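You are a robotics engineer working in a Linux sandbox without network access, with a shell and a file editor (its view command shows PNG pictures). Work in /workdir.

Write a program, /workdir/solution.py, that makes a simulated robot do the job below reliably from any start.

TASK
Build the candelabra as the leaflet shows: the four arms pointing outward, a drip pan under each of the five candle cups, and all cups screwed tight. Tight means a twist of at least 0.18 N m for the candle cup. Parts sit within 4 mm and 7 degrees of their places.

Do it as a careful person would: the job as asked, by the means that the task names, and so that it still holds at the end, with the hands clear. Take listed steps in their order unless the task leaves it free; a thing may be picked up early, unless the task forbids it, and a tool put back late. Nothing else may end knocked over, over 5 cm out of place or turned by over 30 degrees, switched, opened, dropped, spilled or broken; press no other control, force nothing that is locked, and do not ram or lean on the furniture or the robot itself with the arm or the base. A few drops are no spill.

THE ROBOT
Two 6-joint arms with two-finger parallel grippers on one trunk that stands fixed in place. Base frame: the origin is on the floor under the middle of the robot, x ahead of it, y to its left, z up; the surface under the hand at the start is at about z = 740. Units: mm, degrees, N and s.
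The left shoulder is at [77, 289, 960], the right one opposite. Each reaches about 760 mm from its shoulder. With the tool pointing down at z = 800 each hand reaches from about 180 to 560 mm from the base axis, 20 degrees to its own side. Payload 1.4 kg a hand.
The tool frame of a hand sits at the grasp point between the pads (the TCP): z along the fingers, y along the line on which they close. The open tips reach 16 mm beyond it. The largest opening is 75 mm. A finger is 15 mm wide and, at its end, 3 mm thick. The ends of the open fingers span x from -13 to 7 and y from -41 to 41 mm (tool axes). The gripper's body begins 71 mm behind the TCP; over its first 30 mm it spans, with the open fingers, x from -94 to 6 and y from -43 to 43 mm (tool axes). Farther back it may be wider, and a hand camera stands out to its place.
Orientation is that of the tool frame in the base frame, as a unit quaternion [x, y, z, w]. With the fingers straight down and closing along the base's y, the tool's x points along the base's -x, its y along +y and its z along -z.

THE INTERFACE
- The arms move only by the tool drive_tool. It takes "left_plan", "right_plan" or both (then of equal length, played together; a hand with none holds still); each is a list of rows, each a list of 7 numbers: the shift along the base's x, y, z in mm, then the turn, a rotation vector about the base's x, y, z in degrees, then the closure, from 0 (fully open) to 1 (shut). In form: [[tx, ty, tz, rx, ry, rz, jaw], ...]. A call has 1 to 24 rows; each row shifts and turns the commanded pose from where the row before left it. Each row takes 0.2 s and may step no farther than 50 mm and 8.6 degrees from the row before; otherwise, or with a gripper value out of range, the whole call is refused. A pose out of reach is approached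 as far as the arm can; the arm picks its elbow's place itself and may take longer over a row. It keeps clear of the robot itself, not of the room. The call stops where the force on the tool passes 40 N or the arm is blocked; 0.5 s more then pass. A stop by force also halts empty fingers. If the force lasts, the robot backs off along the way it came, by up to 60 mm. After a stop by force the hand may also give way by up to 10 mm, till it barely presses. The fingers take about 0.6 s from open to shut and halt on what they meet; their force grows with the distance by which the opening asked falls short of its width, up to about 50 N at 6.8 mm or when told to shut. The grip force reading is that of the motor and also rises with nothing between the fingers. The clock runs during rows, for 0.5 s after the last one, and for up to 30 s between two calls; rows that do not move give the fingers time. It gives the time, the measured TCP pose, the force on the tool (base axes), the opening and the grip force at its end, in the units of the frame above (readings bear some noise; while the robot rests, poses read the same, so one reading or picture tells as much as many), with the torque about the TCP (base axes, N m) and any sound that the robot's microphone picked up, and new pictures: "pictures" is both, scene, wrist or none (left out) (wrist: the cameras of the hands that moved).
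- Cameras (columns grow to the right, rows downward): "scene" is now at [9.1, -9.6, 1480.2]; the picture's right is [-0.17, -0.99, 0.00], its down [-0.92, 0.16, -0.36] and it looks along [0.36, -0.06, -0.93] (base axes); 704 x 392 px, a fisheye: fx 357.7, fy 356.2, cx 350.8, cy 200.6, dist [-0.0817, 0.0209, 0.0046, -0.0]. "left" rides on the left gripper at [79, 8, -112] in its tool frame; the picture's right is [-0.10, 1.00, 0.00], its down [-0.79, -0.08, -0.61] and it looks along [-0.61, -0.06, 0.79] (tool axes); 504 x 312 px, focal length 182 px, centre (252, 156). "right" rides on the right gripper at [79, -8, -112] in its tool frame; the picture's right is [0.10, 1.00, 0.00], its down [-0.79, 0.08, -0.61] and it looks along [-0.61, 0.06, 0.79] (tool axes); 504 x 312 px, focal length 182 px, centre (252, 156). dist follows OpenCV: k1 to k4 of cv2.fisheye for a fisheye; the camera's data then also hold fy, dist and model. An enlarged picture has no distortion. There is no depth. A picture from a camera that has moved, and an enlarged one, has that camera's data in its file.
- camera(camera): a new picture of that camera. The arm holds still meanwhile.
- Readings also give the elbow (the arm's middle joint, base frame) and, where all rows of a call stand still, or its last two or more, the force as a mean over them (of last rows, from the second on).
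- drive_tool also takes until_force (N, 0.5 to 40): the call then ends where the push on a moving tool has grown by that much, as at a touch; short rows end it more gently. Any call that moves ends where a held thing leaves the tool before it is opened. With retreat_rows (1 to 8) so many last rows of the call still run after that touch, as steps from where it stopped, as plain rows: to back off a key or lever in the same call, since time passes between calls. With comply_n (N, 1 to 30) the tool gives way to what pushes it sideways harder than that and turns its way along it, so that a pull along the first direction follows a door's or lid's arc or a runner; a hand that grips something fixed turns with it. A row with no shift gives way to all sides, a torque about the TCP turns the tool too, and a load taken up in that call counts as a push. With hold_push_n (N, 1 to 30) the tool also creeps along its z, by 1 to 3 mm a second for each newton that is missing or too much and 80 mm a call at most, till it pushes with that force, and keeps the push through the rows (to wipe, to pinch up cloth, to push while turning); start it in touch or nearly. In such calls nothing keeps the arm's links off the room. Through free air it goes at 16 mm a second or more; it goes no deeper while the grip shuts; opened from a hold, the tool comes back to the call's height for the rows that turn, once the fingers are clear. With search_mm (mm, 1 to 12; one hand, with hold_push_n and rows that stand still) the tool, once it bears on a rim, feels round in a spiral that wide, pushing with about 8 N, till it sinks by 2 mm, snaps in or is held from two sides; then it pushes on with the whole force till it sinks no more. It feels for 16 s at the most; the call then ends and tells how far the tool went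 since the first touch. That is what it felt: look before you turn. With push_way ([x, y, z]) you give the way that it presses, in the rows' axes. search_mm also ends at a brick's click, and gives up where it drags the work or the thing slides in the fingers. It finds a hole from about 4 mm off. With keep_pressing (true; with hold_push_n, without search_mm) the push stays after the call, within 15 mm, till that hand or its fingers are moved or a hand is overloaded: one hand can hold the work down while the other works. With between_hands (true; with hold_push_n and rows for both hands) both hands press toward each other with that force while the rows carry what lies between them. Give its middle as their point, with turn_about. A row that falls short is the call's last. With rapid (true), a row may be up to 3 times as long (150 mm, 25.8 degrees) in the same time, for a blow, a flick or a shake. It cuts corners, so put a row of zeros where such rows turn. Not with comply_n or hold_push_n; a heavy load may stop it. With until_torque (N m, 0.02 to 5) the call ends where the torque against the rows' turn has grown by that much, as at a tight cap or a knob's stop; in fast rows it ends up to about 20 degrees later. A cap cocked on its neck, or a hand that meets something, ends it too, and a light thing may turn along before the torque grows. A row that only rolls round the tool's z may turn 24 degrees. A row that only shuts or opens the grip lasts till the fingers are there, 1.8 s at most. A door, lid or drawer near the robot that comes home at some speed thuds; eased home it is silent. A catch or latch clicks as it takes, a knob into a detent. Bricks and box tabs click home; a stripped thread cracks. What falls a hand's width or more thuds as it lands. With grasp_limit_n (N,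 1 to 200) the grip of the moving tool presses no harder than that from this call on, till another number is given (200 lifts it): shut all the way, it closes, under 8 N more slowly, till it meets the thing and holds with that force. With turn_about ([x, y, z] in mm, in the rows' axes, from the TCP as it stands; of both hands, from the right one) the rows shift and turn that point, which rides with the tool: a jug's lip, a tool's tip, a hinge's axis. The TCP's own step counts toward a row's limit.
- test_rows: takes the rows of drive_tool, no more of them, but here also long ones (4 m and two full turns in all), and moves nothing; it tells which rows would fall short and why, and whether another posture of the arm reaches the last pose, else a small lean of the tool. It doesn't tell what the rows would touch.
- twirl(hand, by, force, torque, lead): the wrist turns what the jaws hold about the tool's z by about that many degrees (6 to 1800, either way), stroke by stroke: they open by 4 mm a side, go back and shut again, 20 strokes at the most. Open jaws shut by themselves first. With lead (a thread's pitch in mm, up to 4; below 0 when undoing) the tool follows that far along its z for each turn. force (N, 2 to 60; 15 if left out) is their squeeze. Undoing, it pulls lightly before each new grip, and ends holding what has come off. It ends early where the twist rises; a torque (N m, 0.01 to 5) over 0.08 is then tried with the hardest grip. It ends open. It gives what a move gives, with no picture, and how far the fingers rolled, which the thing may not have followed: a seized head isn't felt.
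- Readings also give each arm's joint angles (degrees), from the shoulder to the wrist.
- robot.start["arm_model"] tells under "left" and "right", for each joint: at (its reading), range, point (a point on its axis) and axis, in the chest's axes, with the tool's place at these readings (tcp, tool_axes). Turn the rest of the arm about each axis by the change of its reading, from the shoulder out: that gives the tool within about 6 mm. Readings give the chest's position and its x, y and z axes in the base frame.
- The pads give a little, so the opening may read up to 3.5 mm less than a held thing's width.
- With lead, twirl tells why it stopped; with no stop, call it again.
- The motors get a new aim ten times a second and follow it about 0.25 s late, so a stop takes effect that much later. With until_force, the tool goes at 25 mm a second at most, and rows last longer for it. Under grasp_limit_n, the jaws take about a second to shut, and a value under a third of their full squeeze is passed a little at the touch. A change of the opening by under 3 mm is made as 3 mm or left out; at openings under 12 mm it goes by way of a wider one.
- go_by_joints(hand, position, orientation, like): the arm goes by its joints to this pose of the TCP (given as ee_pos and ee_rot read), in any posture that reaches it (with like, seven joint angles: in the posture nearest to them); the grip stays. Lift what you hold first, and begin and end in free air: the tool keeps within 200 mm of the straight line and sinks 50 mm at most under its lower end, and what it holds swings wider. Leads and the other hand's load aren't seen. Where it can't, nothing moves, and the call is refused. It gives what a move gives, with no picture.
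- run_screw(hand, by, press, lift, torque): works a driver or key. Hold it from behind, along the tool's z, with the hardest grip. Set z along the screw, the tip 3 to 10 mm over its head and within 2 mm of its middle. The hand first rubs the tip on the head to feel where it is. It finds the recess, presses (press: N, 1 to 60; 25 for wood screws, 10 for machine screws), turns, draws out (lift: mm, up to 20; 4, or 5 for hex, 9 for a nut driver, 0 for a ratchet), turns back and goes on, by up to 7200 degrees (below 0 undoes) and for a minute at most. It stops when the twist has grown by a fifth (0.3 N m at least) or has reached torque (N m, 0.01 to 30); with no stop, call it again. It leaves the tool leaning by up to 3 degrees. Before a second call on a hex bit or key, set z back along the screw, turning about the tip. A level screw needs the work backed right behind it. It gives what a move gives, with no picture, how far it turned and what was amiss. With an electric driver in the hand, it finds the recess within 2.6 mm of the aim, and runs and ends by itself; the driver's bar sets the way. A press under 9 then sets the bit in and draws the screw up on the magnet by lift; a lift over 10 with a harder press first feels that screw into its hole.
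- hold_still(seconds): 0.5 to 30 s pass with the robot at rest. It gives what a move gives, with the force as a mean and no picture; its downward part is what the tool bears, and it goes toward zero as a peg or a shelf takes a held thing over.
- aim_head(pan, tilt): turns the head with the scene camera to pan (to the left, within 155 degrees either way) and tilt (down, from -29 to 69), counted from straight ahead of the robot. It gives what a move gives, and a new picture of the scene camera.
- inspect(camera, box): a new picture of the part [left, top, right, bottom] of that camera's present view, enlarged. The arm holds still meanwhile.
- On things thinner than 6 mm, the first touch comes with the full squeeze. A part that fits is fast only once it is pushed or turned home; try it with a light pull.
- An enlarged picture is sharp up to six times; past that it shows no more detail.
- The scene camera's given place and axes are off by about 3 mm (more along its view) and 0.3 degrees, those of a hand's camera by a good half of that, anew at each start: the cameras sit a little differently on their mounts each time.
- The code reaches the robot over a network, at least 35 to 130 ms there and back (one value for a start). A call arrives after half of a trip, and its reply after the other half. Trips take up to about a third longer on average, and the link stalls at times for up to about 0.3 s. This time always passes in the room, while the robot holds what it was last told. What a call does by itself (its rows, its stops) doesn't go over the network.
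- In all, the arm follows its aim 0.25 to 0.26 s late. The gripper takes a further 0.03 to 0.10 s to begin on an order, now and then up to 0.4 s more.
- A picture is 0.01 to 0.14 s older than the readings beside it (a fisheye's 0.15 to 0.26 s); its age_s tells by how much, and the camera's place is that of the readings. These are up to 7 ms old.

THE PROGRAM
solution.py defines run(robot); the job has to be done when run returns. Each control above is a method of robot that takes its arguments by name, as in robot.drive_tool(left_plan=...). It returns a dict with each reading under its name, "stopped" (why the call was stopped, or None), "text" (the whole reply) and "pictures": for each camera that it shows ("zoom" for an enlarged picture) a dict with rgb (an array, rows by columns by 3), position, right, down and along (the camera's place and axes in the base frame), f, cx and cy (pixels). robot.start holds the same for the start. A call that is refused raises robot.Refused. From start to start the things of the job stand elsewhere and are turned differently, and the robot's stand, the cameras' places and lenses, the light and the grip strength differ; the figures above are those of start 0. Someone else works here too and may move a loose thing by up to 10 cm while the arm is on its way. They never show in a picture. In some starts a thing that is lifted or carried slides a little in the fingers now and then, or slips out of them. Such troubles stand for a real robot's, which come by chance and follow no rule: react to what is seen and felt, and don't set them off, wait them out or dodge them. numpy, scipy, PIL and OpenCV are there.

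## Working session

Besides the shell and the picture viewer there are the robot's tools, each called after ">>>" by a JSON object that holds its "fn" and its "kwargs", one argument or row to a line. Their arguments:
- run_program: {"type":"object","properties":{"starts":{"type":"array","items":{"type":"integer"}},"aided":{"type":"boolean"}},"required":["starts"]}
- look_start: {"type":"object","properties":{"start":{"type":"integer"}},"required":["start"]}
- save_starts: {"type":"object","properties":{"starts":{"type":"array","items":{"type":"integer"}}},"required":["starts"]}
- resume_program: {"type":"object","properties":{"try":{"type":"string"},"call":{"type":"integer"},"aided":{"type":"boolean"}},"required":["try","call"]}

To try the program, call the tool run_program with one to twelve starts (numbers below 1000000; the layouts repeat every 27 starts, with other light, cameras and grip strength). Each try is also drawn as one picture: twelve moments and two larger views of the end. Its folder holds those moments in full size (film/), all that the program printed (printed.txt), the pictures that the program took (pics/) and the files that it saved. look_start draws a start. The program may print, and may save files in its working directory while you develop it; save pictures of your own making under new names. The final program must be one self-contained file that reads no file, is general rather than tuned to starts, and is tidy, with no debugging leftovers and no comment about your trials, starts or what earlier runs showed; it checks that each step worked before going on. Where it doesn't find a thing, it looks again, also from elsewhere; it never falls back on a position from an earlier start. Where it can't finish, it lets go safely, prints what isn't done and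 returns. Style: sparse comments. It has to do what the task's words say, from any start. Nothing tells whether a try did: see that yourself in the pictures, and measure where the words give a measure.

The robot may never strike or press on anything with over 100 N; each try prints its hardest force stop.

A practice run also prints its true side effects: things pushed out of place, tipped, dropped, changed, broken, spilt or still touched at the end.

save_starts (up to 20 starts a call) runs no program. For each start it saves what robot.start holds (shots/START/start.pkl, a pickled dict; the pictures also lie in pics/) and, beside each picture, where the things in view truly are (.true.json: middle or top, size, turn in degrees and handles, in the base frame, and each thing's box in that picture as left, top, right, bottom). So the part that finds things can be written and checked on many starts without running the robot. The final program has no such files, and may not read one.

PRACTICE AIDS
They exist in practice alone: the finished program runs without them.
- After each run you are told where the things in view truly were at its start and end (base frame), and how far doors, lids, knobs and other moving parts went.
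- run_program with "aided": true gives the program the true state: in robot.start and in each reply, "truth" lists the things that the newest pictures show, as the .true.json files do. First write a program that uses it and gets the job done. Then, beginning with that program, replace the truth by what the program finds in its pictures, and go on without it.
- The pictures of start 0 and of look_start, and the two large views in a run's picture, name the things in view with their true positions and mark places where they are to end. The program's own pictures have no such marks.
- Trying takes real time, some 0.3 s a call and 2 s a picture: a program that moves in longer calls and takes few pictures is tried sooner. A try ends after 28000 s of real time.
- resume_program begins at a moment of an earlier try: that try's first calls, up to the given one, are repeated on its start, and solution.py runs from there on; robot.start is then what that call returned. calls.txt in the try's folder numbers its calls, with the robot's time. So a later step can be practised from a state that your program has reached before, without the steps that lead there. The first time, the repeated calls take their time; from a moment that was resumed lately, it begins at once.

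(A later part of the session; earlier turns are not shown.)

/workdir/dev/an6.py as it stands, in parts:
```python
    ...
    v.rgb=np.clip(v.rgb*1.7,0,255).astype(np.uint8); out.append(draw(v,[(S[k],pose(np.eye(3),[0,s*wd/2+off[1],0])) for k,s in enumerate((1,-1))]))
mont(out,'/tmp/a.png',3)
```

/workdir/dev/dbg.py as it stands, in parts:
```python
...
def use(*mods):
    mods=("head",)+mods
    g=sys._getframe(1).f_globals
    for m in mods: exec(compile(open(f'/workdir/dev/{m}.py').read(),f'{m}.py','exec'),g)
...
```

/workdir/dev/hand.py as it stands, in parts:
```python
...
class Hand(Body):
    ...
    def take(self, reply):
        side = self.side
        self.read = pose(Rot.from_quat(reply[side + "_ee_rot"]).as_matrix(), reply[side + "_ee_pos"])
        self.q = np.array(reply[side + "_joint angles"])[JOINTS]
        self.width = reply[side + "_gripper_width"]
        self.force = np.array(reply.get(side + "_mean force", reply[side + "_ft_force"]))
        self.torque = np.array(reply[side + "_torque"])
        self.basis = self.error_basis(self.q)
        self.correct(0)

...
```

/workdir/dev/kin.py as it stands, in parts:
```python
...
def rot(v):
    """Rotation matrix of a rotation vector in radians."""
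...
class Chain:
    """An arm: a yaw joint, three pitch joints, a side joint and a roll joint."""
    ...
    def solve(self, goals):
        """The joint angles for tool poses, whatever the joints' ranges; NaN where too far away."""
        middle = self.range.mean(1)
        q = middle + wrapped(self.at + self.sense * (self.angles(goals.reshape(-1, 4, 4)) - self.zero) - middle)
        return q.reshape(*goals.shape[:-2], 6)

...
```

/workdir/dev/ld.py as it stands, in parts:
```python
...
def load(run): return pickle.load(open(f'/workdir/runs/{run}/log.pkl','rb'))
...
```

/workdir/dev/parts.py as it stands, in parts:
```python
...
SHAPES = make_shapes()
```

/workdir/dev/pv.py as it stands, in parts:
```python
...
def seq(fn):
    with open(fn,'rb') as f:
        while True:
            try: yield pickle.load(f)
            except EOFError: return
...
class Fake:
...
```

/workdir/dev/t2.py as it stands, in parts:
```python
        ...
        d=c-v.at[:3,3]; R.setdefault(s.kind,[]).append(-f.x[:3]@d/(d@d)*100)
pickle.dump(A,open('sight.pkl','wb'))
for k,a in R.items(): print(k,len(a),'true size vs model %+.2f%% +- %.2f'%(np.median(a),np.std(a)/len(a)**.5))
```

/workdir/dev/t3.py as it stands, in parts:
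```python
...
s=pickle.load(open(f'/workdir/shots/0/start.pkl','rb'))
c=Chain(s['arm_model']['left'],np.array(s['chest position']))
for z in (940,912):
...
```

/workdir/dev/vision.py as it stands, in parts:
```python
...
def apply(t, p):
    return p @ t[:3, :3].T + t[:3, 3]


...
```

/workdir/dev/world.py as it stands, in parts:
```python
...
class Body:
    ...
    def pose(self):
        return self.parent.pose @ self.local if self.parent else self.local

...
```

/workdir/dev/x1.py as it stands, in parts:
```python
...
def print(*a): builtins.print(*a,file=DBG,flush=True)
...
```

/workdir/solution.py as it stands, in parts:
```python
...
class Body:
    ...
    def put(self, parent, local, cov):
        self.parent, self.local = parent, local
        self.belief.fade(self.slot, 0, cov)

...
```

```bash
cd /workdir/dev; cat x1.py rec.py x7.py x6.py dbg.py pv.py t.py; ls ../runs
```

```text
K={'candelabra foot':'foot','chased stem':'stem','blue bead':'bead','arm hub':'hub','flanged neck':'neck','scrolled arm':'arm','drip pan':'pan','candle cup':'cup'}
import builtins
DBG=open('dbg.txt','w')
def print(*a): builtins.print(*a,file=DBG,flush=True)
Z=lambda z,x=0,a=0:pose(rz(a),rz(a)@[x,0,z])
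class X(Bench):
    def match(s,view,body,group=None,least=.55):
        f=Bench.match(s,view,body,group,least)
        print('     m',s.robot.n,view.camera.name,getattr(body,'kind','fingers'),'q%.2f n%.0f'%(f.quality,f.support),f.x[:3],np.degrees(f.x[3:]),'' if f.good else 'BAD')
        view.at=view.camera.pose
        if not group: view.im=draw(view,[(body.shape,body.pose if f.good else f.move@body.pose)],[(t.shape,t.pose) for t in s.things if t is not body],getattr(view,'im',None),col=(0,0,255) if f.good else (255,0,255)); cv2.imwrite('v%03d.jpg'%s.robot.n,view.im)
        return f
    def near(s,kind,x,y): return min((t for t in s.things if t.kind==kind),key=lambda t:np.linalg.norm(t.centre[:2]-[x,y]))
    def pick(s,t,p,force=25):
        hand=p.hand; s.park(s.other(hand)); h0=t.pose@inv(p.hold)
        def G(): return pose(h0[:3,:3],h0[:3,3]+t.centre-c0) if t.shape.round else t.pose@inv(p.hold)
        c0=t.centre
        hand.opening=min(OPEN,p.width+16); s.travel(hand,standoff(G()))
        s.look(hand.camera,t,22); hand.move(standoff(G(),20),standoff(G(),3)); 
        s.look(hand.camera,t); hand.settle(G(),1.2)
        local=inv(hand.pose)@t.pose; hand.grip(0,grasp_limit_n=force); print(' grip',t.kind,hand.width,hand.force)
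        t.put(hand,local,spread([1.2,.8,1.2],[1.5,3,1.5])); hand.held=t
        T=hand.pose.copy(); hand.move(raised(T,20),standoff(T)); print(' lift',hand.force)
        s.look(hand.camera,t)
    def release(s,hand,parent,local,cov,up=62):
        t=hand.held; hand.grip(min(OPEN,hand.width+14)); hand.held=None; t.put(parent,local,cov)
        hand.move(raised(hand.pose,up))
    def align(s,hand,parent,seat,entry,end):
        t=hand.held; other=s.other(hand)
        def G(h):
            S=parent.pose@seat; r=aligned(end,S[:3,2])[:3,:3] if t.shape.round else S[:3,:3]
            return pose(r,S[:3,3]+h*S[:3,2])@inv(t.local)
        def err():
            e=inv(parent.pose@seat)@t.pose; return (parent.pose@seat)[:3,:3]@e[:3,3], np.degrees(rotvec(e[:3,:3] if t.kind=='arm' else (inv(aligned(e,UP))@e)[:3,:3]))
        s.travel(hand,G(entry+32))
        built=[b for b in s.things if b.built]
        v=s.picture(hand.camera,np.vstack([b.cloud for b in built]),10)
        for b in built: s.match(v,b)
        tip=lambda:apply(parent.pose@seat,np.array([[0,0,entry],[0,0,entry-25]]))
        def near(v):
            for b in built:
                if np.linalg.norm(b.cloud-tip()[0],axis=1).min()<30: s.match(v,b)
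        near(s.picture(hand.camera,tip(),25))
        hand.settle(G(entry+7),1); s.look(hand.camera,t); near(s.picture(hand.camera,tip(),35)); print('  own',*err())
        v=s.picture(other.camera,np.vstack([tip(),t.cloud]),35); near(v); s.match(v,t); print('  both',*err())
        hand.settle(G(entry+2.5),.5,point=t.local[:3,3]); print('  set',*err())
        return G,err
    def build(s,t,parent,seat,entry):
        S=parent.pose@seat; goal=Goal([S@Z(0,0,a) for a in range(0,360,10)] if t.shape.round else [S],(0,entry/2,entry+7,entry+32))
        t0=time.time(); p=s.plan(t,goal); print('plan',s.robot.n,t.kind,p and (p.cost,p.hand.side,np.degrees(np.arccos(-p.hold[2,2])),p.hold[:3,3]),time.time()-t0)
        if not p: return
        s.pick(t,p); hand=p.hand; c,end=s.endings(hand,t,t.local,p.width,goal)
        G,err=s.align(hand,parent,seat,entry,end)
        for k in range(30):
            h0=err()[0][2]; h=max(h0-(5 if k<2 else 10),-4); hand.move(G(h),mm=3 if k<2 else 6); print('  in',s.robot.n,*err(),hand.force)
            if h0-err()[0][2]<1.5 and hand.force[2]>1 or hand.force[2]>4: break
        s.look(s.other(hand).camera,t,25)
        if t.kind=='cup': return hand,G,err
        local=seat.copy(); 
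        if t.shape.round: local[:3,:3]=aligned(inv(parent.pose)@t.pose,UP)[:3,:3]
        s.release(hand,parent,local,spread([.35,.35,.7],[.6,1.2,1.5]),50); t.built=True; s.look(hand.camera,t)
def setup(robot,truth=None):
    b=X(robot)
    for t in truth or robot.start['truth']:
        k=K.get(t['name'])
        if not k: continue
        T=pose(rz(t['yaw']),[*t['centre'][:2],740])
        if k=='arm': T=T@pose(np.eye(3),[-33.3,0,0])
        b.things.append(Thing(b.belief,k,T,ON_TABLE))
    for h in b.hands: b.calibrate(h)
    return b
def run(robot):
    robot=Rec(robot)
    try: main(robot)
    finally: dump(); builtins.print(open('dbg.txt').read()[-300:])


import pickle, time, json, builtins
TM=[]; T0=time.time(); REPLAY=None
def seq(fn):
    with open(fn,'rb') as f:
        while True:
            try: yield pickle.load(f)
            except EOFError: return
def strip(r):
    r=dict(r); r['pictures']={k:{a:(b if a!='rgb' else cv2.imencode('.png',b[...,::-1])[1]) for a,b in p.items()} for k,p in (r.get('pictures') or {}).items()}; return r
def unstrip(r):
    r=dict(r); r['pictures']={k:{a:(b if a!='rgb' else cv2.imdecode(b,1)[...,::-1].copy()) for a,b in p.items()} for k,p in r['pictures'].items()}; return r
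class Rec:
    def __init__(s,robot):
        s.r=robot; s.Refused=robot.Refused; s.n=0; s.clock=0; s.f=open('log.seq','wb'); s.left=0; s.start=robot.start
        if REPLAY: s.old=seq('/workdir/runs/%s/log.seq'%REPLAY[0]); s.left=REPLAY[1]; s.start=unstrip(next(s.old)[2])
        pickle.dump(('start',{},strip(s.start)),s.f)
    def __getattr__(s,name):
        def g(**kw):
            t0=time.time(); c0=s.clock
            if s.n<s.left:
                e=next(s.old); r=unstrip(e[2]); assert e[0]==name,(s.n,name,e[0])
            else: r=getattr(s.r,name)(**kw); TM.append((name,time.time()-t0,r.get('clock',c0)-c0))
            s.n+=1; s.clock=r.get('clock',s.clock); s.last=r; pickle.dump((name,kw,strip(r)),s.f); s.f.flush()
            if r.get('stopped'): print('   STOP',s.n,name,r['stopped'][:150])
            if 'heard' in r: print('   HEARD',s.n,r['heard'])
            return r
        return g
def dump():
    print('real %.0f cpu %.0f'%(time.time()-T0,time.process_time()),{n:(sum(a==n for a,_,_ in TM),round(sum(b for a,b,_ in TM if a==n)),round(sum(c for a,_,c in TM if a==n))) for n in {a for a,_,_ in TM}})
np.set_printoptions(suppress=True,precision=2,linewidth=170)
def draw(view,group,others=(),im=None,k=1.0,col=(0,0,255)):
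    if im is None: im=cv2.resize(view.rgb[...,::-1],None,fx=k,fy=k,interpolation=cv2.INTER_CUBIC)
    p,d,l=view.edges(group,others)
    for a,b in zip(view.project(p-d*l[:,None]*.25),view.project(p+d*l[:,None]*.25)):
        cv2.line(im,tuple(int(v) for v in ((a+.5)*k-.5)*16),tuple(int(v) for v in ((b+.5)*k-.5)*16),col,1,cv2.LINE_AA,4)
    return im
def run(robot):
    robot=Rec(robot); bel=Belief(); hands=[Hand(robot,bel,s) for s in ('left','right')]
    head=Body(bel,None,camera_pose(robot.start['pictures']['scene']),spread(0,0)); sc=Camera(robot,bel,'scene',head,np.eye(4),spread([1.8,1.8,3],.2))
    for h in hands:
        g=pose(tool_rot(18*h.sign,45),[240,370*h.sign,1150]); q=h.joints_for(g)
        h.follow([h.chain.forward(h.q+(q-h.q)*s)[0] for s in np.linspace(0,1,12)[1:]],45,8)
    head.local=camera_pose(robot.aim_head(pan=0,tilt=60)['pictures']['scene'])
    P=np.array([(x,y,740) for x in (180,470,800) for y in (-760,0,760)],float)
    v=sc.panorama(P,4); cv2.imwrite('pano.png',v.rgb[...,::-1]); pickle.dump((v.at,v.f,v.centre),open('pano.pkl','wb'))
    for h in hands:
        v=h.camera.panorama(P,3); cv2.imwrite(h.side+'.png',v.rgb[...,::-1]); pickle.dump((v.at,v.f,v.centre),open(h.side+'.pkl','wb'))
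def more(robot,b,hand,cup,foot,err):
    print('NOW',robot.n,hand.q,bearing(hand.pose[:3,1])-90)
    axis=foot.pose[:3,3].copy(); hold=cup.local.copy(); base=aligned(cup.pose,UP); h0=bearing(hand.pose[:3,1])-90; z=cup.pose[2,3]
    def at(h,z): return pose(rz(h-h0)@base[:3,:3],[axis[0],axis[1],z])@inv(hold)
    def turn(a,c,z0,z1,deg=8,**kw):
        n=int(np.ceil(abs(a-c)/deg)); return hand.move(*[at(a+(c-a)*k/n,z0+(z1-z0)*k/n) for k in range(1,n+1)],mm=40,deg=deg+.5,**kw)
    def state(tag):
        T=hand.pose@hold; print(tag,robot.n,'t%.1f'%robot.clock,'h%.1f'%(bearing(hand.pose[:3,1])-90),T[:3,3]-axis,hand.force,hand.torque,hand.width,[ (t['centre'],t['yaw']) for t in robot.last.get('truth',[]) if t['centre'][2]>915 or 'foot' in t['name'] or 'hub' in t['name']],'real %.0f'%(time.time()-T0))
    H=lambda:bearing(hand.pose[:3,1])-90
    hi,lo=35,-130
    turn(h0,lo,z,z-.3,15,rapid=True); state('turn')
    hand.opening=38; hand.play([np.zeros(6)]); turn(lo,h0,z,z,20,rapid=True)
    V=lambda h:pose(tool_rot(h,0),[axis[0],axis[1],z+25])
    print([h for h in range(-180,90,10) if hand.joints_for(V(h),hand.seed(V(h))) is not None])
    hand.move(V(-45)); hand.settle(V(-45),.7); state('vertical'); print(hand.q)
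    try:
        r=hand.note(robot.twirl(hand=hand.side,by=400,force=15,lead=1.0)); state('twirl'); print(r['text'][:700])
    except robot.Refused as e: print('refused',e)
    hand.opening=38; hand.play([np.zeros(6)]); z-=1.3
    hand.move(at(H(),z)); turn(H(),hi,z,z,20,rapid=True); hand.settle(at(hi,z),.7)
    for k in range(9):
        hand.opening=0; hand.play([np.zeros(6)],grasp_limit_n=15); state(' shut')
        s=turn(hi,lo,z,z-.46,[15,22][k%2],rapid=True,until_torque=.2); z-=.46; state('turn')
        if s or abs(hand.torque[2])>.16: break
        hand.opening=38; hand.play([np.zeros(6)]); turn(lo,hi,z,z,24,rapid=True); state(' back')
    b.picture(b.other(hand).camera,cup.cloud,20)
    hand.opening=38; hand.play([np.zeros(6)]); turn(H(),0,z,z,20,rapid=True); hand.settle(at(0,z),.7)
    hand.opening=0; hand.play([np.zeros(6)],grasp_limit_n=200); state(' shut')
    for j in range(26):
        h=H(); turn(h,h-4,z,z,4); state('  more')
        if j%5==4: b.picture(b.other(hand).camera,cup.cloud,60); state('  seen')
    hand.opening=42; hand.play([np.zeros(6)]); state('open'); hand.move(raised(hand.pose,40))
import sys,os,json,time,pickle
from ld import *
def use(*mods):
    mods=("head",)+mods
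    g=sys._getframe(1).f_globals
    for m in mods: exec(compile(open(f'/workdir/dev/{m}.py').read(),f'{m}.py','exec'),g)
def draw(view,group,others=(),im=None,k=1.0,col=(0,0,255)):
    if im is None: im=cv2.resize(view.rgb[...,::-1],None,fx=k,fy=k,interpolation=cv2.INTER_CUBIC)
    p,d,l=view.edges(group,others)
    for a,b in zip(view.project(p-d*l[:,None]*.25),view.project(p+d*l[:,None]*.25)):
        cv2.line(im,tuple(int(v) for v in ((a+.5)*k-.5)*16),tuple(int(v) for v in ((b+.5)*k-.5)*16),col,1,cv2.LINE_AA,4)
    return im
from dbg import *
use('kin','shapes','vision','parts','world')
np.set_printoptions(suppress=True,precision=2,linewidth=170)
STARTS=[0,1,2,3,4,5,6,7,8,9,12,18]
def seq(fn):
    with open(fn,'rb') as f:
        while True:
            try: yield pickle.load(f)
            except EOFError: return
def unstrip(r):
    r=dict(r); r['pictures']={k:{a:(b if a!='rgb' else cv2.imdecode(b,1)[...,::-1].copy()) for a,b in p.items()} for k,p in r['pictures'].items()}; return r
class Fake:
    def __init__(s,n):
        s.L=list(seq(f'/workdir/runs/015_start{n}/log.seq')); s.start=unstrip(s.L[0][2]); s.i=3
        s.truth=[e[2]['truth'] for e in s.L if e[0]=='aim_head'][0]
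    def inspect(s,**kw): s.i+=1; return unstrip(s.L[s.i][2])
def pano(n):
    r=Fake(n); bel=Belief(); head=Body(bel,None,camera_pose(r.L[3][2]['pictures']['scene']),spread(0,0)); sc=Camera(r,bel,'scene',head,np.eye(4),spread([1.8,1.8,3],.2))
    v=sc.panorama(np.array([(x,y,740) for x in (180,470,800) for y in (-760,0,760)],float),4); v.robot=r; return v
from pv import *
use('finder')
K={'candelabra foot':'foot','chased stem':'stem','blue bead':'bead','arm hub':'hub','flanged neck':'neck','scrolled arm':'arm','drip pan':'pan','candle cup':'cup'}
for n in map(int,sys.argv[1:]) if len(sys.argv)>1 else STARTS:
    v=pano(n); t0=time.time(); F=Finder(v); table,leaf=F.furniture(); F.prepare(table,leaf); S=F.search([])
    c={k:sum(s.kind==k for s in S) for k in COUNTS}
    bad=[]
    for t in v.robot.truth:
        d=[np.linalg.norm(apply(s.pose,SHAPES[s.kind].middle)[:2]-t['centre'][:2]) for s in S if s.kind==K[t['name']]]
        if not d or min(d)>14: bad.append((K[t['name']],t['centre'],round(min(d+[999]))))
    print(n,'%.1fs'%(time.time()-t0),{k:a for k,a in c.items() if a!=COUNTS[k]},bad,[(s.kind,round(float(s.rank),2),round(float(s.pose[2,2]),2)) for s in S if s.rank<.6 or s.pose[2,2]<.995],table[:,:2].min(0).round(),table[:,:2].max(0).round(),leaf[[0,-25],:2].round().tolist())
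    im=None
    for s in S: im=draw(v,[(SHAPES[s.kind],s.pose)],im=im)
    for u in v.project(leaf).astype(int): cv2.circle(im,tuple(u),1,(255,0,0),-1)
    cv2.polylines(im,[v.project(table).astype(np.int32)],True,(0,255,255)); cv2.imwrite(f'/tmp/f{n}.jpg',im)
002_start1
003_start0
004_start12
004_start18
004_start3
004_start7
004_start9
005_start0
006_start0
007_start0
008_start0
009_start0
010_start0
011_start0
011_start1
011_start2
011_start3
012_start0
013_start0
014_start0
015_start0
015_start1
015_start12
015_start18
015_start2
015_start3
015_start4
015_start5
015_start6
015_start7
015_start8
015_start9
```

View /workdir/start0/pics/000_scene.png

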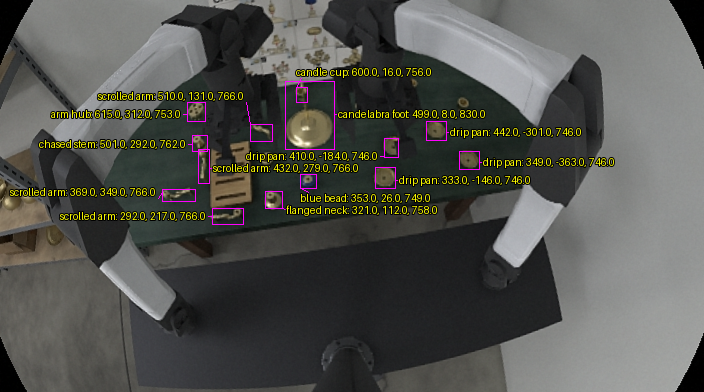

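```bash
cd /workdir/dev; cat > lay.py <<'E'
from pv import *
use('finder')
D=pickle.load(open('sight.pkl','rb'))
ims=[]
for n,S in D.items():
    im=np.full((330,640,3),255,np.uint8)
    P=lambda p:np.c_[320-p[:,1]*.42,360-p[:,0]*.42].astype(int)
    for k,t in S:
        col={'foot':(0,140,200),'rack':(80,80,80),'arm':(0,0,255),'pan':(0,160,0),'cup':(255,0,0)}.get(k,(200,0,200))
        for u in P(apply(t,SHAPES[k].cloud)): cv2.circle(im,tuple(u),0,col,-1)
        if k in('stem','bead','hub','neck'): cv2.putText(im,k[0],tuple(P(t[None,:3,3])[0]+[9,0]),0,.4,(0,0,0))
    for s in (1,-1):
        for r in (450,600): cv2.circle(im,tuple(P(np.array([[60,300*s]]))[0]),int(r*.42),(200,200,200))
    cv2.putText(im,str(n),(5,20),0,.7,(0,0,0)); cv2.rectangle(im,(0,0),(639,329),(0,0,0))
    ims.append(im)
cv2.imwrite('/tmp/lay.png',np.vstack([np.hstack(ims[i:i+3]) for i in range(0,12,3)]))
r=Fake(0); m=r.start['arm_model']['left']; print(m['range'],m['point'])
E
python3 lay.py
```

```text
[[-148.0, 173.0], [-88.0, 118.0], [0.0, 0.0], [2.0, 175.0], [-88.0, 88.0], [2.0, 178.0], [-118.0, 118.0]] [[60.0, 300.0, -40.9], [76.8, 289.2, 0.0], [76.8, 289.2, 0.0], [148.9, 242.9, 249.7], [360.5, 107.0, 269.9], [393.6, 85.7, 195.8], [360.3, 107.0, 160.6]]
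```

View /tmp/lay.png

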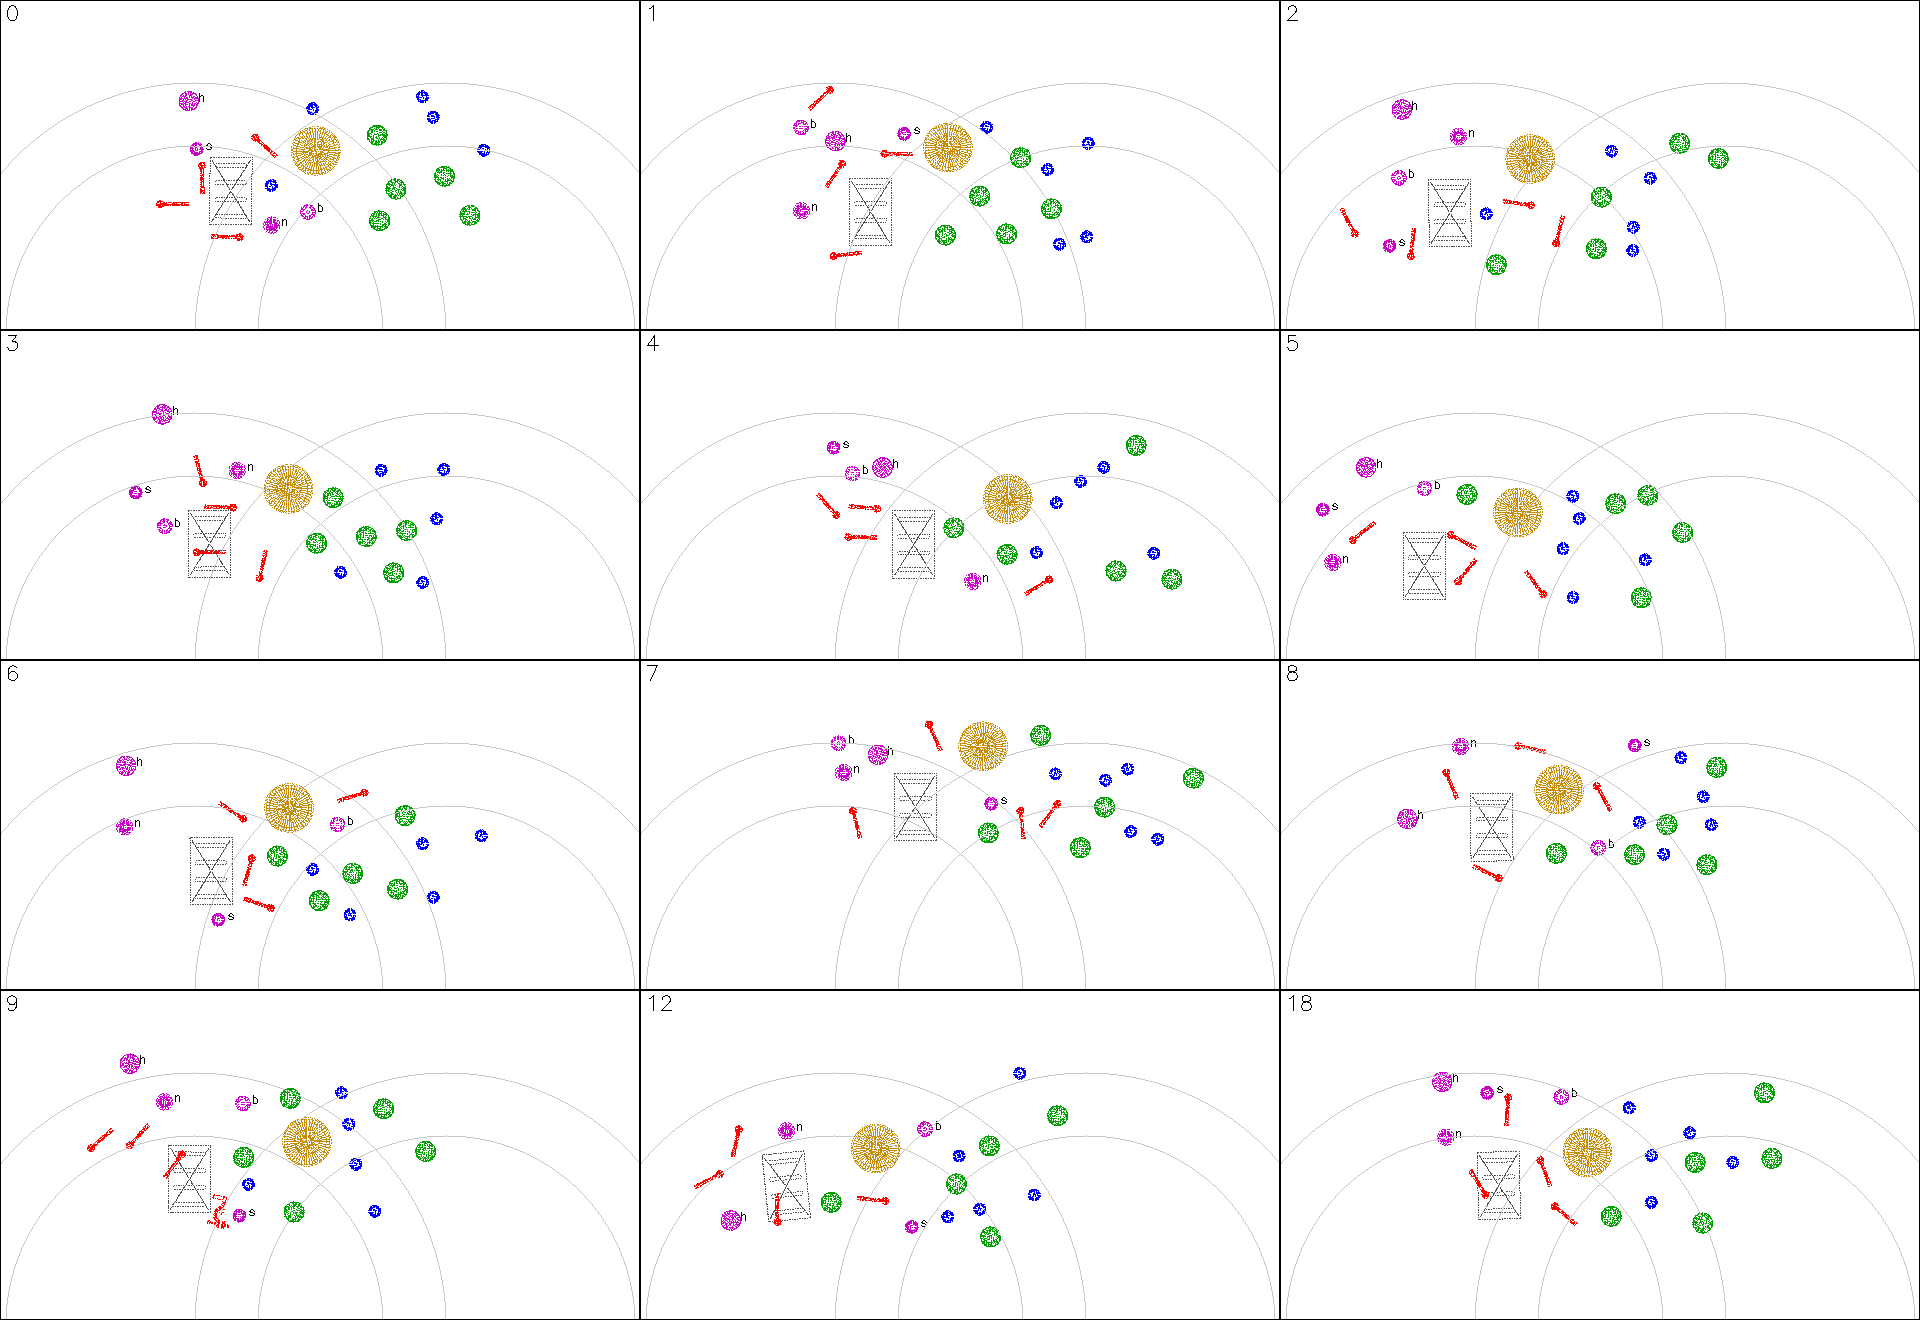

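```bash
cd /workdir/dev; cat x2.py x3.py; grep -v '^     m' ../runs/007_start0/dbg.txt | head -30; ls ../runs/013_start0 | head -30; cat ../runs/015_start0/printed.txt | head
```

```text
def main(robot):
    b=setup(robot); L,R=b.hands
    b.things.append(Thing(b.belief,'cup',pose(np.eye(3),[415,114,740]),ON_TABLE)); b.things.append(Thing(b.belief,'rack',pose(rz(90),[400,220,740]),ON_TABLE*9))
    foot=b.near('foot',0,0)
    for h in b.hands:
        v=b.picture(h.camera,foot.cloud,150)
        for t in [foot,b.near('pan',333,-146),b.near('neck',0,0)]: b.match(v,t)
    b.park(R); b.park(L)
    bead=b.near('bead',0,0); b.pick(L,bead,-45,28); b.put(L,420,-100)
    b.pick(L,foot,-35,30,force=50); b.put(L,345,-5)
    foot.built=True
    b.pick(L,b.near('stem',0,0),0,35); b.mount(L,foot,Z(34),146,-45,stop=62)
    b.pick(L,bead,-48,30); b.mount(L,foot,Z(79),101,-45,stop=28)
    hub=b.near('hub',0,0); b.pick(L,hub,5,35,force=35); b.mount(L,foot,Z(97),83,-45,stop=2)
    print('hub yaw',bearing(hub.pose[:3,0]))
def main(robot):
    print('begin',time.time()%10000)
    b=Bench(robot); L,R=b.hands
    for k in range(3): L.play([np.zeros(6)])
    for s in (1,-1): L.play([np.array([0,4*s,0,0,0,0])]*24)
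    robot.hold_still(seconds=5)
    for k in range(2): robot.inspect(camera='left',box=[210,130,294,182])
    for k in range(2): robot.inspect(camera='left',box=[0,0,504,312])
    for k in range(2): robot.inspect(camera='left',box=[126,78,378,234])
    for k in range(2): robot.camera(camera='left')
    for k in range(2): robot.inspect(camera='scene',box=[210,130,330,250])
    robot.camera(camera='scene')
    print([(a[:5],round(b,2),round(c,2)) for a,b,c in TM]); print('end',time.time()%10000)
calls.txt
dbg.txt
film
film.png
log.seq
pics
printed.txt
solution.py
v004.jpg
v005.jpg
v010.jpg
v012.jpg
v016.jpg
v018.jpg
v019.jpg
v022.jpg
v023.jpg
v024.jpg
v032.jpg
v035.jpg
v041.jpg
v043.jpg
v047.jpg
v049.jpg
v050.jpg
v055.jpg
v056.jpg
v057.jpg
v067.jpg
v070.jpggrep: ../runs/007_start0/dbg.txt: No such file or directory
```

```bash
cd /workdir/dev; for d in 005 006 007 008 009; do echo == $d; grep -n -i -A8 'foot' ../runs/${d}_start0/dbg.txt 2>/dev/null | grep -v '^[0-9]*.     m' | head -24; done; cat old/hand.py | sed -n 95,175p | head -5; grep -n "def put" -A14 ../runs/006_start0/solution.py | tail -18; grep -n "def pick" -A16 ../runs/006_start0/solution.py
```

```text
== 005
== 006
== 007
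== 008
== 009
        load = np.cross(axes, apply(t, np.array([-35, 0, -110])) - points)[:, 2] / 300
        return np.hstack([jac, jac * load, np.eye(6)[:, :3], np.eye(6)])

    def correct(self, x):
        self.error = self.error + x
```

```bash
cd /workdir/runs; for d in 00[5-9]_start0 010_start0; do echo == $d; ls $d | grep -v '^v[0-9]' | tr '\n' ' '; grep -c "put(L,345" $d/solution.py; done; d=$(grep -l "put(L,345" */solution.py | head -1); echo $d; grep -n "def put" -A16 $d | tail -18; grep -n "def pick" -A16 $d;  grep -v '^ *m ' $(dirname $d)/printed.txt | head -50 | cut -c1-200
```

```text
== 005_start0
calls.txt film film.png log.pkl pics printed.txt solution.py 0
== 006_start0
calls.txt film film.png log.pkl pics printed.txt solution.py 0
== 007_start0
calls.txt film film.png log.pkl pics printed.txt solution.py 0
== 008_start0
calls.txt film film.png log.pkl pics printed.txt solution.py 0
== 009_start0
calls.txt film film.png log.pkl pics printed.txt solution.py 1
== 010_start0
calls.txt film film.png log.pkl pics printed.txt solution.py 1
009_start0/solution.py
--
881:    def put(s,hand,x,y,turn=0):
882-        t=hand.held; G=lambda h:pose(rz(turn)@aligned(t.pose,UP)[:3,:3],[x,y,TABLE+h])@inv(t.local)
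883-        g=G(0); s.travel(hand,raised(g,25 if t.kind=='foot' else 55)); hand.settle(raised(g,8),1.5); 
884-        for k in range(12):
885-            z=hand.pose[2,3]; hand.move(raised(g,z-g[2,3]-6),mm=3); print('  down',(hand.pose-g)[:3,3],np.degrees(rotvec(hand.pose[:3,:3]@g[:3,:3].T)),hand.force)
886-            if hand.force[2]>1 and z-hand.pose[2,3]<2: break
887-        s.release(hand,None,pose(aligned(t.pose,UP)[:3,:3],[*t.pose[:2,3],TABLE]),spread([3,3,.2],[.1,.1,3])); s.look(hand.camera,t)
888-    def align(s,hand,parent,seat,entry,heading):
889-        t=hand.held; other=s.other(hand)
890-        def G(h,heading=None):
891-            S=parent.pose@seat; r=aligned(t.pose,S[:3,2])[:3,:3] if t.shape.round else S[:3,:3]
892-            if heading is not None and t.shape.round: r=rz(heading-bearing(hand.pose[:3,1])+90)@r
893-            return pose(r,S[:3,3]+h*S[:3,2])@inv(t.local)
894-        def err():
895-            e=inv(parent.pose@seat)@t.pose; return (parent.pose@seat)[:3,:3]@e[:3,3], np.degrees(rotvec(e[:3,:3] if t.kind=='arm' else (inv(aligned(e,UP))@e)[:3,:3]))
896-        s.travel(hand,G(entry+32,heading))
897-        built=[b for b in s.things if b.built]
866:    def pick(s,hand,t,heading,lean,gi=0,force=25):
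867-        x,z,d,w=GRIPS[t.kind][gi]
868-        def G(): return grasp_pose(apply(t.pose,np.array([x,0,z])),d,bearing(t.pose[:3,0])+heading if t.kind=='arm' else heading,lean)
869-        hand.opening=min(OPEN,w+22); s.travel(hand,standoff(G()))
870-        s.look(hand.camera,t,22); hand.move(standoff(G(),20),G()); hand.settle(G(),1.5)
871-        s.look(hand.camera,t); hand.settle(G(),1.0)
872-        local=inv(hand.pose)@t.pose; hand.grip(0,grasp_limit_n=force); print(' grip',t.kind,hand.width)
873-        t.put(hand,local,spread([1.2,.8,1.2],[1.5,3,1.5])); hand.held=t
874-        T=hand.pose.copy(); hand.move(raised(T,25),mm=6); print(' lift',(hand.pose-T)[:3,3],np.degrees(rotvec(hand.pose[:3,:3]@T[:3,:3].T)),hand.force)
875-        hand.settle(raised(T,25),3,1,tries=6); print(' lift',(hand.pose-T)[:3,3],np.degrees(rotvec(hand.pose[:3,:3]@T[:3,:3].T)),hand.force)
876-        if t.kind!='foot': hand.move(standoff(T))
877-        s.look(hand.camera,t)
878-    def release(s,hand,parent,local,cov,up=62):
879-        t=hand.held; hand.grip(min(OPEN,hand.width+16)); hand.held=None; t.put(parent,local,cov)
880-        hand.move(raised(hand.pose,up))
881-    def put(s,hand,x,y,turn=0):
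882-        t=hand.held; G=lambda h:pose(rz(turn)@aligned(t.pose,UP)[:3,:3],[x,y,TABLE+h])@inv(t.local)
 grip bead 34.2
 lift [-0.83  0.31 23.68] [ 0.04  0.09 -0.15] [ 0.1 -0.1 -2.1]
 lift [-0.83  0.31 23.68] [ 0.04  0.09 -0.15] [ 0.1 -0.1 -2.1]
Traceback (most recent call last):
  File "solution.py", line 931, in run
    try: main(robot)
         ~~~~^^^^^^^
  File "solution.py", line 942, in main
    bead=b.near('bead',0,0); b.pick(L,bead,-40,10); b.put(L,420,-100)
                                                    ~~~~~^^^^^^^^^^^^
  File "solution.py", line 883, in put
    g=G(0); s.travel(hand,raised(g,25 if t.kind=='foot' else 55)); hand.settle(raised(g,8),1.5);
            ~~~~~~~~^^^^^^^^^^^^^^^^^^^^^^^^^^^^^^^^^^^^^^^^^^^^^
  File "solution.py", line 803, in travel
    raise Failed("out of reach")
<run_path>.Failed: out of reach
```

```bash
cd /workdir/runs; grep -v '^ *m ' 010_start0/printed.txt | head -42 | cut -c1-200; grep -n "GRIPS = " -A3 010_start0/solution.py | cut -c1-200; grep -i -m3 -B1 -A3 'side eff' 010_start0/*.txt | cut -c1-300
```

```text
 grip bead 33.8
 lift [-1.77  0.56 22.79] [ 0.17  0.27 -0.24] [ 0.4 -0.9 -2.5]
 lift [-1.77  0.56 22.79] [ 0.17  0.27 -0.24] [ 0.4 -0.9 -2.5]
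  down [ 0.5  -0.25  3.08] [0.24 0.07 0.11] [-1.4  0.1 -0.4]
  down [ 1.69 -1.13  1.55] [-0.26 -0.11  0.21] [-1.1  1.8  6.5]
 grip foot 5.4
 lift [-15.59  10.12   9.35] [ 2.95  4.3  -0.13] [ -2.6   0.9 -15.4]
 lift [-0.3   0.85 23.93] [ 0.21  0.55 -0.12] [ -2.4   1.6 -14.7]
  down [ 0.1  -0.26  4.5 ] [-0.22  0.01 -0.05] [-0.1  0.3 -5. ]
  down [0.3  0.56 3.22] [-0.22 -0.01 -0.08] [-4.2  3.8  2.7]
 grip stem 28.8
 lift [-3.78  0.1  22.66] [0.02 0.72 0.01] [ 3.  -0.9 -2.6]
 lift [-0.41  0.3  24.87] [-0.02  0.26  0.11] [ 0.7  0.1 -2.2]
  own [  0.43   0.07 152.4 ] [0.2  0.03 0.  ]
  both [ -1.72   2.32 153.92] [-0.    0.04 -0.  ]
  set [  0.53   0.64 148.25] [-0.04  0.06  0.  ]
  in [ -0.15  -1.26 143.4 ] [-0.11  0.11 -0.  ] [-0.2 -0.2 -0.3]
  in [  0.74  -1.42 137.75] [-0.19  0.1  -0.  ] [ 0.3 -1.6 -1.1]
  in [  1.15  -1.12 132.36] [-0.47  0.07 -0.  ] [ 0.2 -0.9 -1.1]
  in [  0.81  -1.1  121.06] [-0.49 -0.1   0.  ] [ 1.  -0.7 -1. ]
  in [  0.63  -0.84 109.35] [-0.04 -0.02  0.  ] [ 0.8 -2.1 -0.3]
  in [ 0.46 -1.11 98.82] [-0.21  0.06  0.  ] [ 0.9 -1.3 -0.3]
  in [ 0.32 -0.77 86.73] [-0.48  0.03  0.  ] [ 0.3 -1.2 -0.4]
  in [ 0.26 -0.57 75.95] [0.07 0.01 0.  ] [ 1.2 -1.6  0.6]
  in [ 0.42 -0.69 64.08] [-0.23  0.09 -0.  ] [ 0.5 -1.2  0.2]
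  in [ 0.19 -0.66 58.55] [-0.23  0.09  0.  ] [ 0.7 -2.5  0.5]
   STOP 87 drive_tool stopped in row 3 (left hand): the force on the tool passed its limit at 44 N (the readings are from after the stop); the commanded pose is now the measured one
   STOP 89 drive_tool stopped in row 4 (left hand): the force on the tool passed its limit at 41 N (the readings are from after the stop); the commanded pose is now the measured one
   STOP 91 drive_tool stopped in row 4 (left hand): the force on the tool passed its limit at 42 N (the readings are from after the stop); the commanded pose is now the measured one
   STOP 92 drive_tool stopped in row 7 (left hand): the force on the tool passed its limit at 47 N (the readings are from after the stop); the commanded pose is now the measured one
 grip bead 33.8
 lift [-3.34  5.56 18.41] [ 1.22  0.83 -0.17] [-3.3 -2.6 -4.6]
 lift [ 1.43  0.75 25.84] [ 0.58 -0.39  0.09] [-3.8  0.1 -1.2]
  own [  1.71   0.7  108.56] [ 0.01 -0.44 -0.  ]
  both [  1.71   0.7  108.56] [ 0.01 -0.44 -0.  ]
  set [  1.19  -0.3  103.86] [-0.04 -0.17  0.  ]
  in [-0.13  0.14 97.71] [-0.14 -0.08 -0.  ] [ 1.4 -0.6  1.7]
  in [ 1.71 -2.22 93.54] [-0.04  0.84 -0.  ] [ 2.2 -2.1 -1.3]
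  in [ 1.77 -1.91 88.89] [0.04 0.91 0.  ] [ 1.  -1.6 -0.1]
  in [ 1.27 -1.99 78.01] [0.08 0.67 0.  ] [ 0.7 -2.2 -0.5]
  in [ 1.32 -1.62 66.53] [-0.13  0.34 -0.  ] [ 1.2 -1.6 -0.7]
  in [ 1.29 -1.35 55.87] [-0.21  0.46  0.  ] [ 0.5 -1.4 -0.3]
687:GRIPS = {
688-    "foot": [(0, 150, 3, 5.6)], "stem": [(0, 18, 6, 30.4)], "bead": [(0, 9, 11, 35)], "hub": [(0, 15, 5, 47)],
689-    "neck": [(0, 16.5, 9, 22.2)], "pan": [(0, 12, 8, 48)], "cup": [(0, 26, 4, 29)],
690-    "arm": [(32, 15, 7, 7.2), (26, 18, 5, 7.2), (39, 14, 8, 7.2), (21, 23, 3, 7.2)],
```

```bash
cd /workdir/dev; cat > an10.py <<'E'
from pv import *
use('hand')
import matplotlib; matplotlib.use('Agg'); import matplotlib.pyplot as plt
L=[(a,b,{k:v for k,v in c.items() if k!='pictures'}) for a,b,c in seq('/workdir/runs/%s/log.seq'%sys.argv[1])]
st=L[0][2]; fig,ax=plt.subplots(2,6,figsize=(20,7))
for si,side in enumerate(('left','right')):
    ch=Chain(st['arm_model'][side],np.array(st['chest position']))
    P=lambda r:pose(Rot.from_quat(r[side+'_ee_rot']).as_matrix(),r[side+'_ee_pos'])
    cmd=P(st); R=[]; q0=ch.solve(cmd); c0=q0
    for n,kw,r in L[1:]:
        if n!='drive_tool' or side+'_plan' not in kw: continue
        for row in kw[side+'_plan']: cmd=pose(rot(np.radians(row[3:6]))@cmd[:3,:3],cmd[:3,3]+row[:3])
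        if r['stopped']: cmd=P(r)
        q=ch.solve(P(r)); c=ch.solve(cmd)
        if np.abs(c-c0).max()<4 and np.abs(c-c0).max()>0.01 and abs(r[side+'_ft_force'][2])<4: R.append(np.r_[c-c0,q-q0,c-q])
        q0,c0=q,c
    R=np.array(R)
    if len(R):
      for j in range(6):
        ax[si,j].scatter(R[:,j],R[:,6+j]-R[:,j],s=8); ax[si,j].grid(); ax[si,j].set_ylim(-1,1); ax[si,j].set_xlim(-2.5,2.5)
plt.tight_layout(); plt.savefig('/tmp/a.png',dpi=80)
E
ls ../runs/01[1-4]*/log.seq -la; python3 an10.py 012_start0
```

```text
-rw-r--r-- 1 agent agent 13103637 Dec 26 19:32 ../runs/012_start0/log.seq
-rw-r--r-- 1 agent agent 14961359 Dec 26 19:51 ../runs/013_start0/log.seq
-rw-r--r-- 1 agent agent 14998490 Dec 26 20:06 ../runs/014_start0/log.seqTraceback (most recent call last):
  File "/workdir/dev/an10.py", line 3, in <module>
    import matplotlib; matplotlib.use('Agg'); import matplotlib.pyplot as plt
    ^^^^^^^^^^^^^^^^^
ModuleNotFoundError: No module named 'matplotlib'
```

View /tmp/a.png

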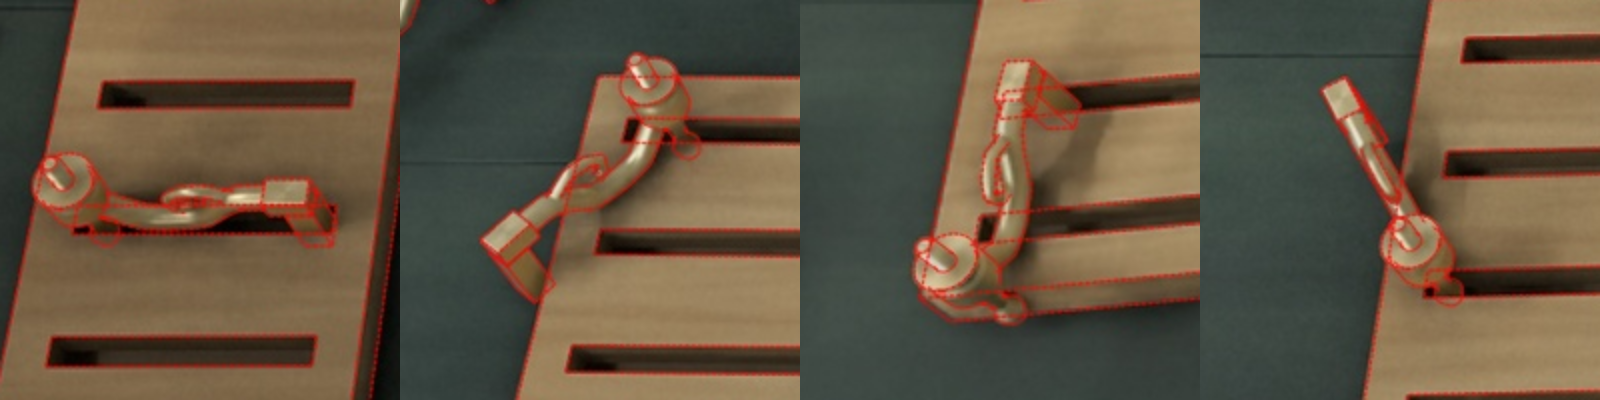

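```bash
cd /workdir/dev; cat > an10.py <<'E'
from pv import *
use('hand')
L=[(a,b,{k:v for k,v in c.items() if k!='pictures'}) for a,b,c in seq('/workdir/runs/%s/log.seq'%sys.argv[1])]
st=L[0][2]; im=np.full((600,1800,3),255,np.uint8)
for si,side in enumerate(('left','right')):
    ch=Chain(st['arm_model'][side],np.array(st['chest position']))
    P=lambda r:pose(Rot.from_quat(r[side+'_ee_rot']).as_matrix(),r[side+'_ee_pos'])
    cmd=P(st); R=[]; q0=ch.solve(cmd); c0=q0
    for n,kw,r in L[1:]:
        if n!='drive_tool' or side+'_plan' not in kw: continue
        for row in kw[side+'_plan']: cmd=pose(rot(np.radians(row[3:6]))@cmd[:3,:3],cmd[:3,3]+row[:3])
        if r['stopped']: cmd=P(r)
        q=ch.solve(P(r)); c=ch.solve(cmd)
        if np.abs(c-c0).max()<6 and np.abs(c-c0).max()>0.01 and abs(r[side+'_ft_force'][2])<4: R.append(np.r_[c-c0,q-q0,c-q])
        q0,c0=q,c
    R=np.array(R)
    for j in range(6):
        ox,oy=150+300*j,150+300*si
        for k in np.arange(-2,2.1,.5): cv2.line(im,(ox+int(k*70),oy-140),(ox+int(k*70),oy+140),(220,220,220) if k else (0,0,0)); cv2.line(im,(ox-140,oy+int(k*70)),(ox+140,oy+int(k*70)),(220,220,220) if k else (0,0,0))
        for r in R:
            if abs(r[j])<2: cv2.circle(im,(int(ox+r[j]*70),int(oy-r[6+j]*70)),2,(255,0,0),-1)
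    if len(R): print(side,len(R),(R[:,6:12]-R[:,:6]).std(0),R[:,12:].mean(0),R[:,12:].std(0))
cv2.imwrite('/tmp/a2.png',im)
E
python3 an10.py 012_start0
```

```text
left 35 [0.08 0.19 0.34 0.31 0.14 0.2 ] [ 0.12 -0.19  0.58 -0.48  0.09  0.13] [0.1  0.29 0.43 0.35 0.17 0.21]
right 20 [0.09 0.2  0.37 0.35 0.18 0.17] [ 0.12 -0.01  0.06 -0.5   0.11 -0.05] [0.12 0.21 0.25 0.32 0.21 0.16]
```

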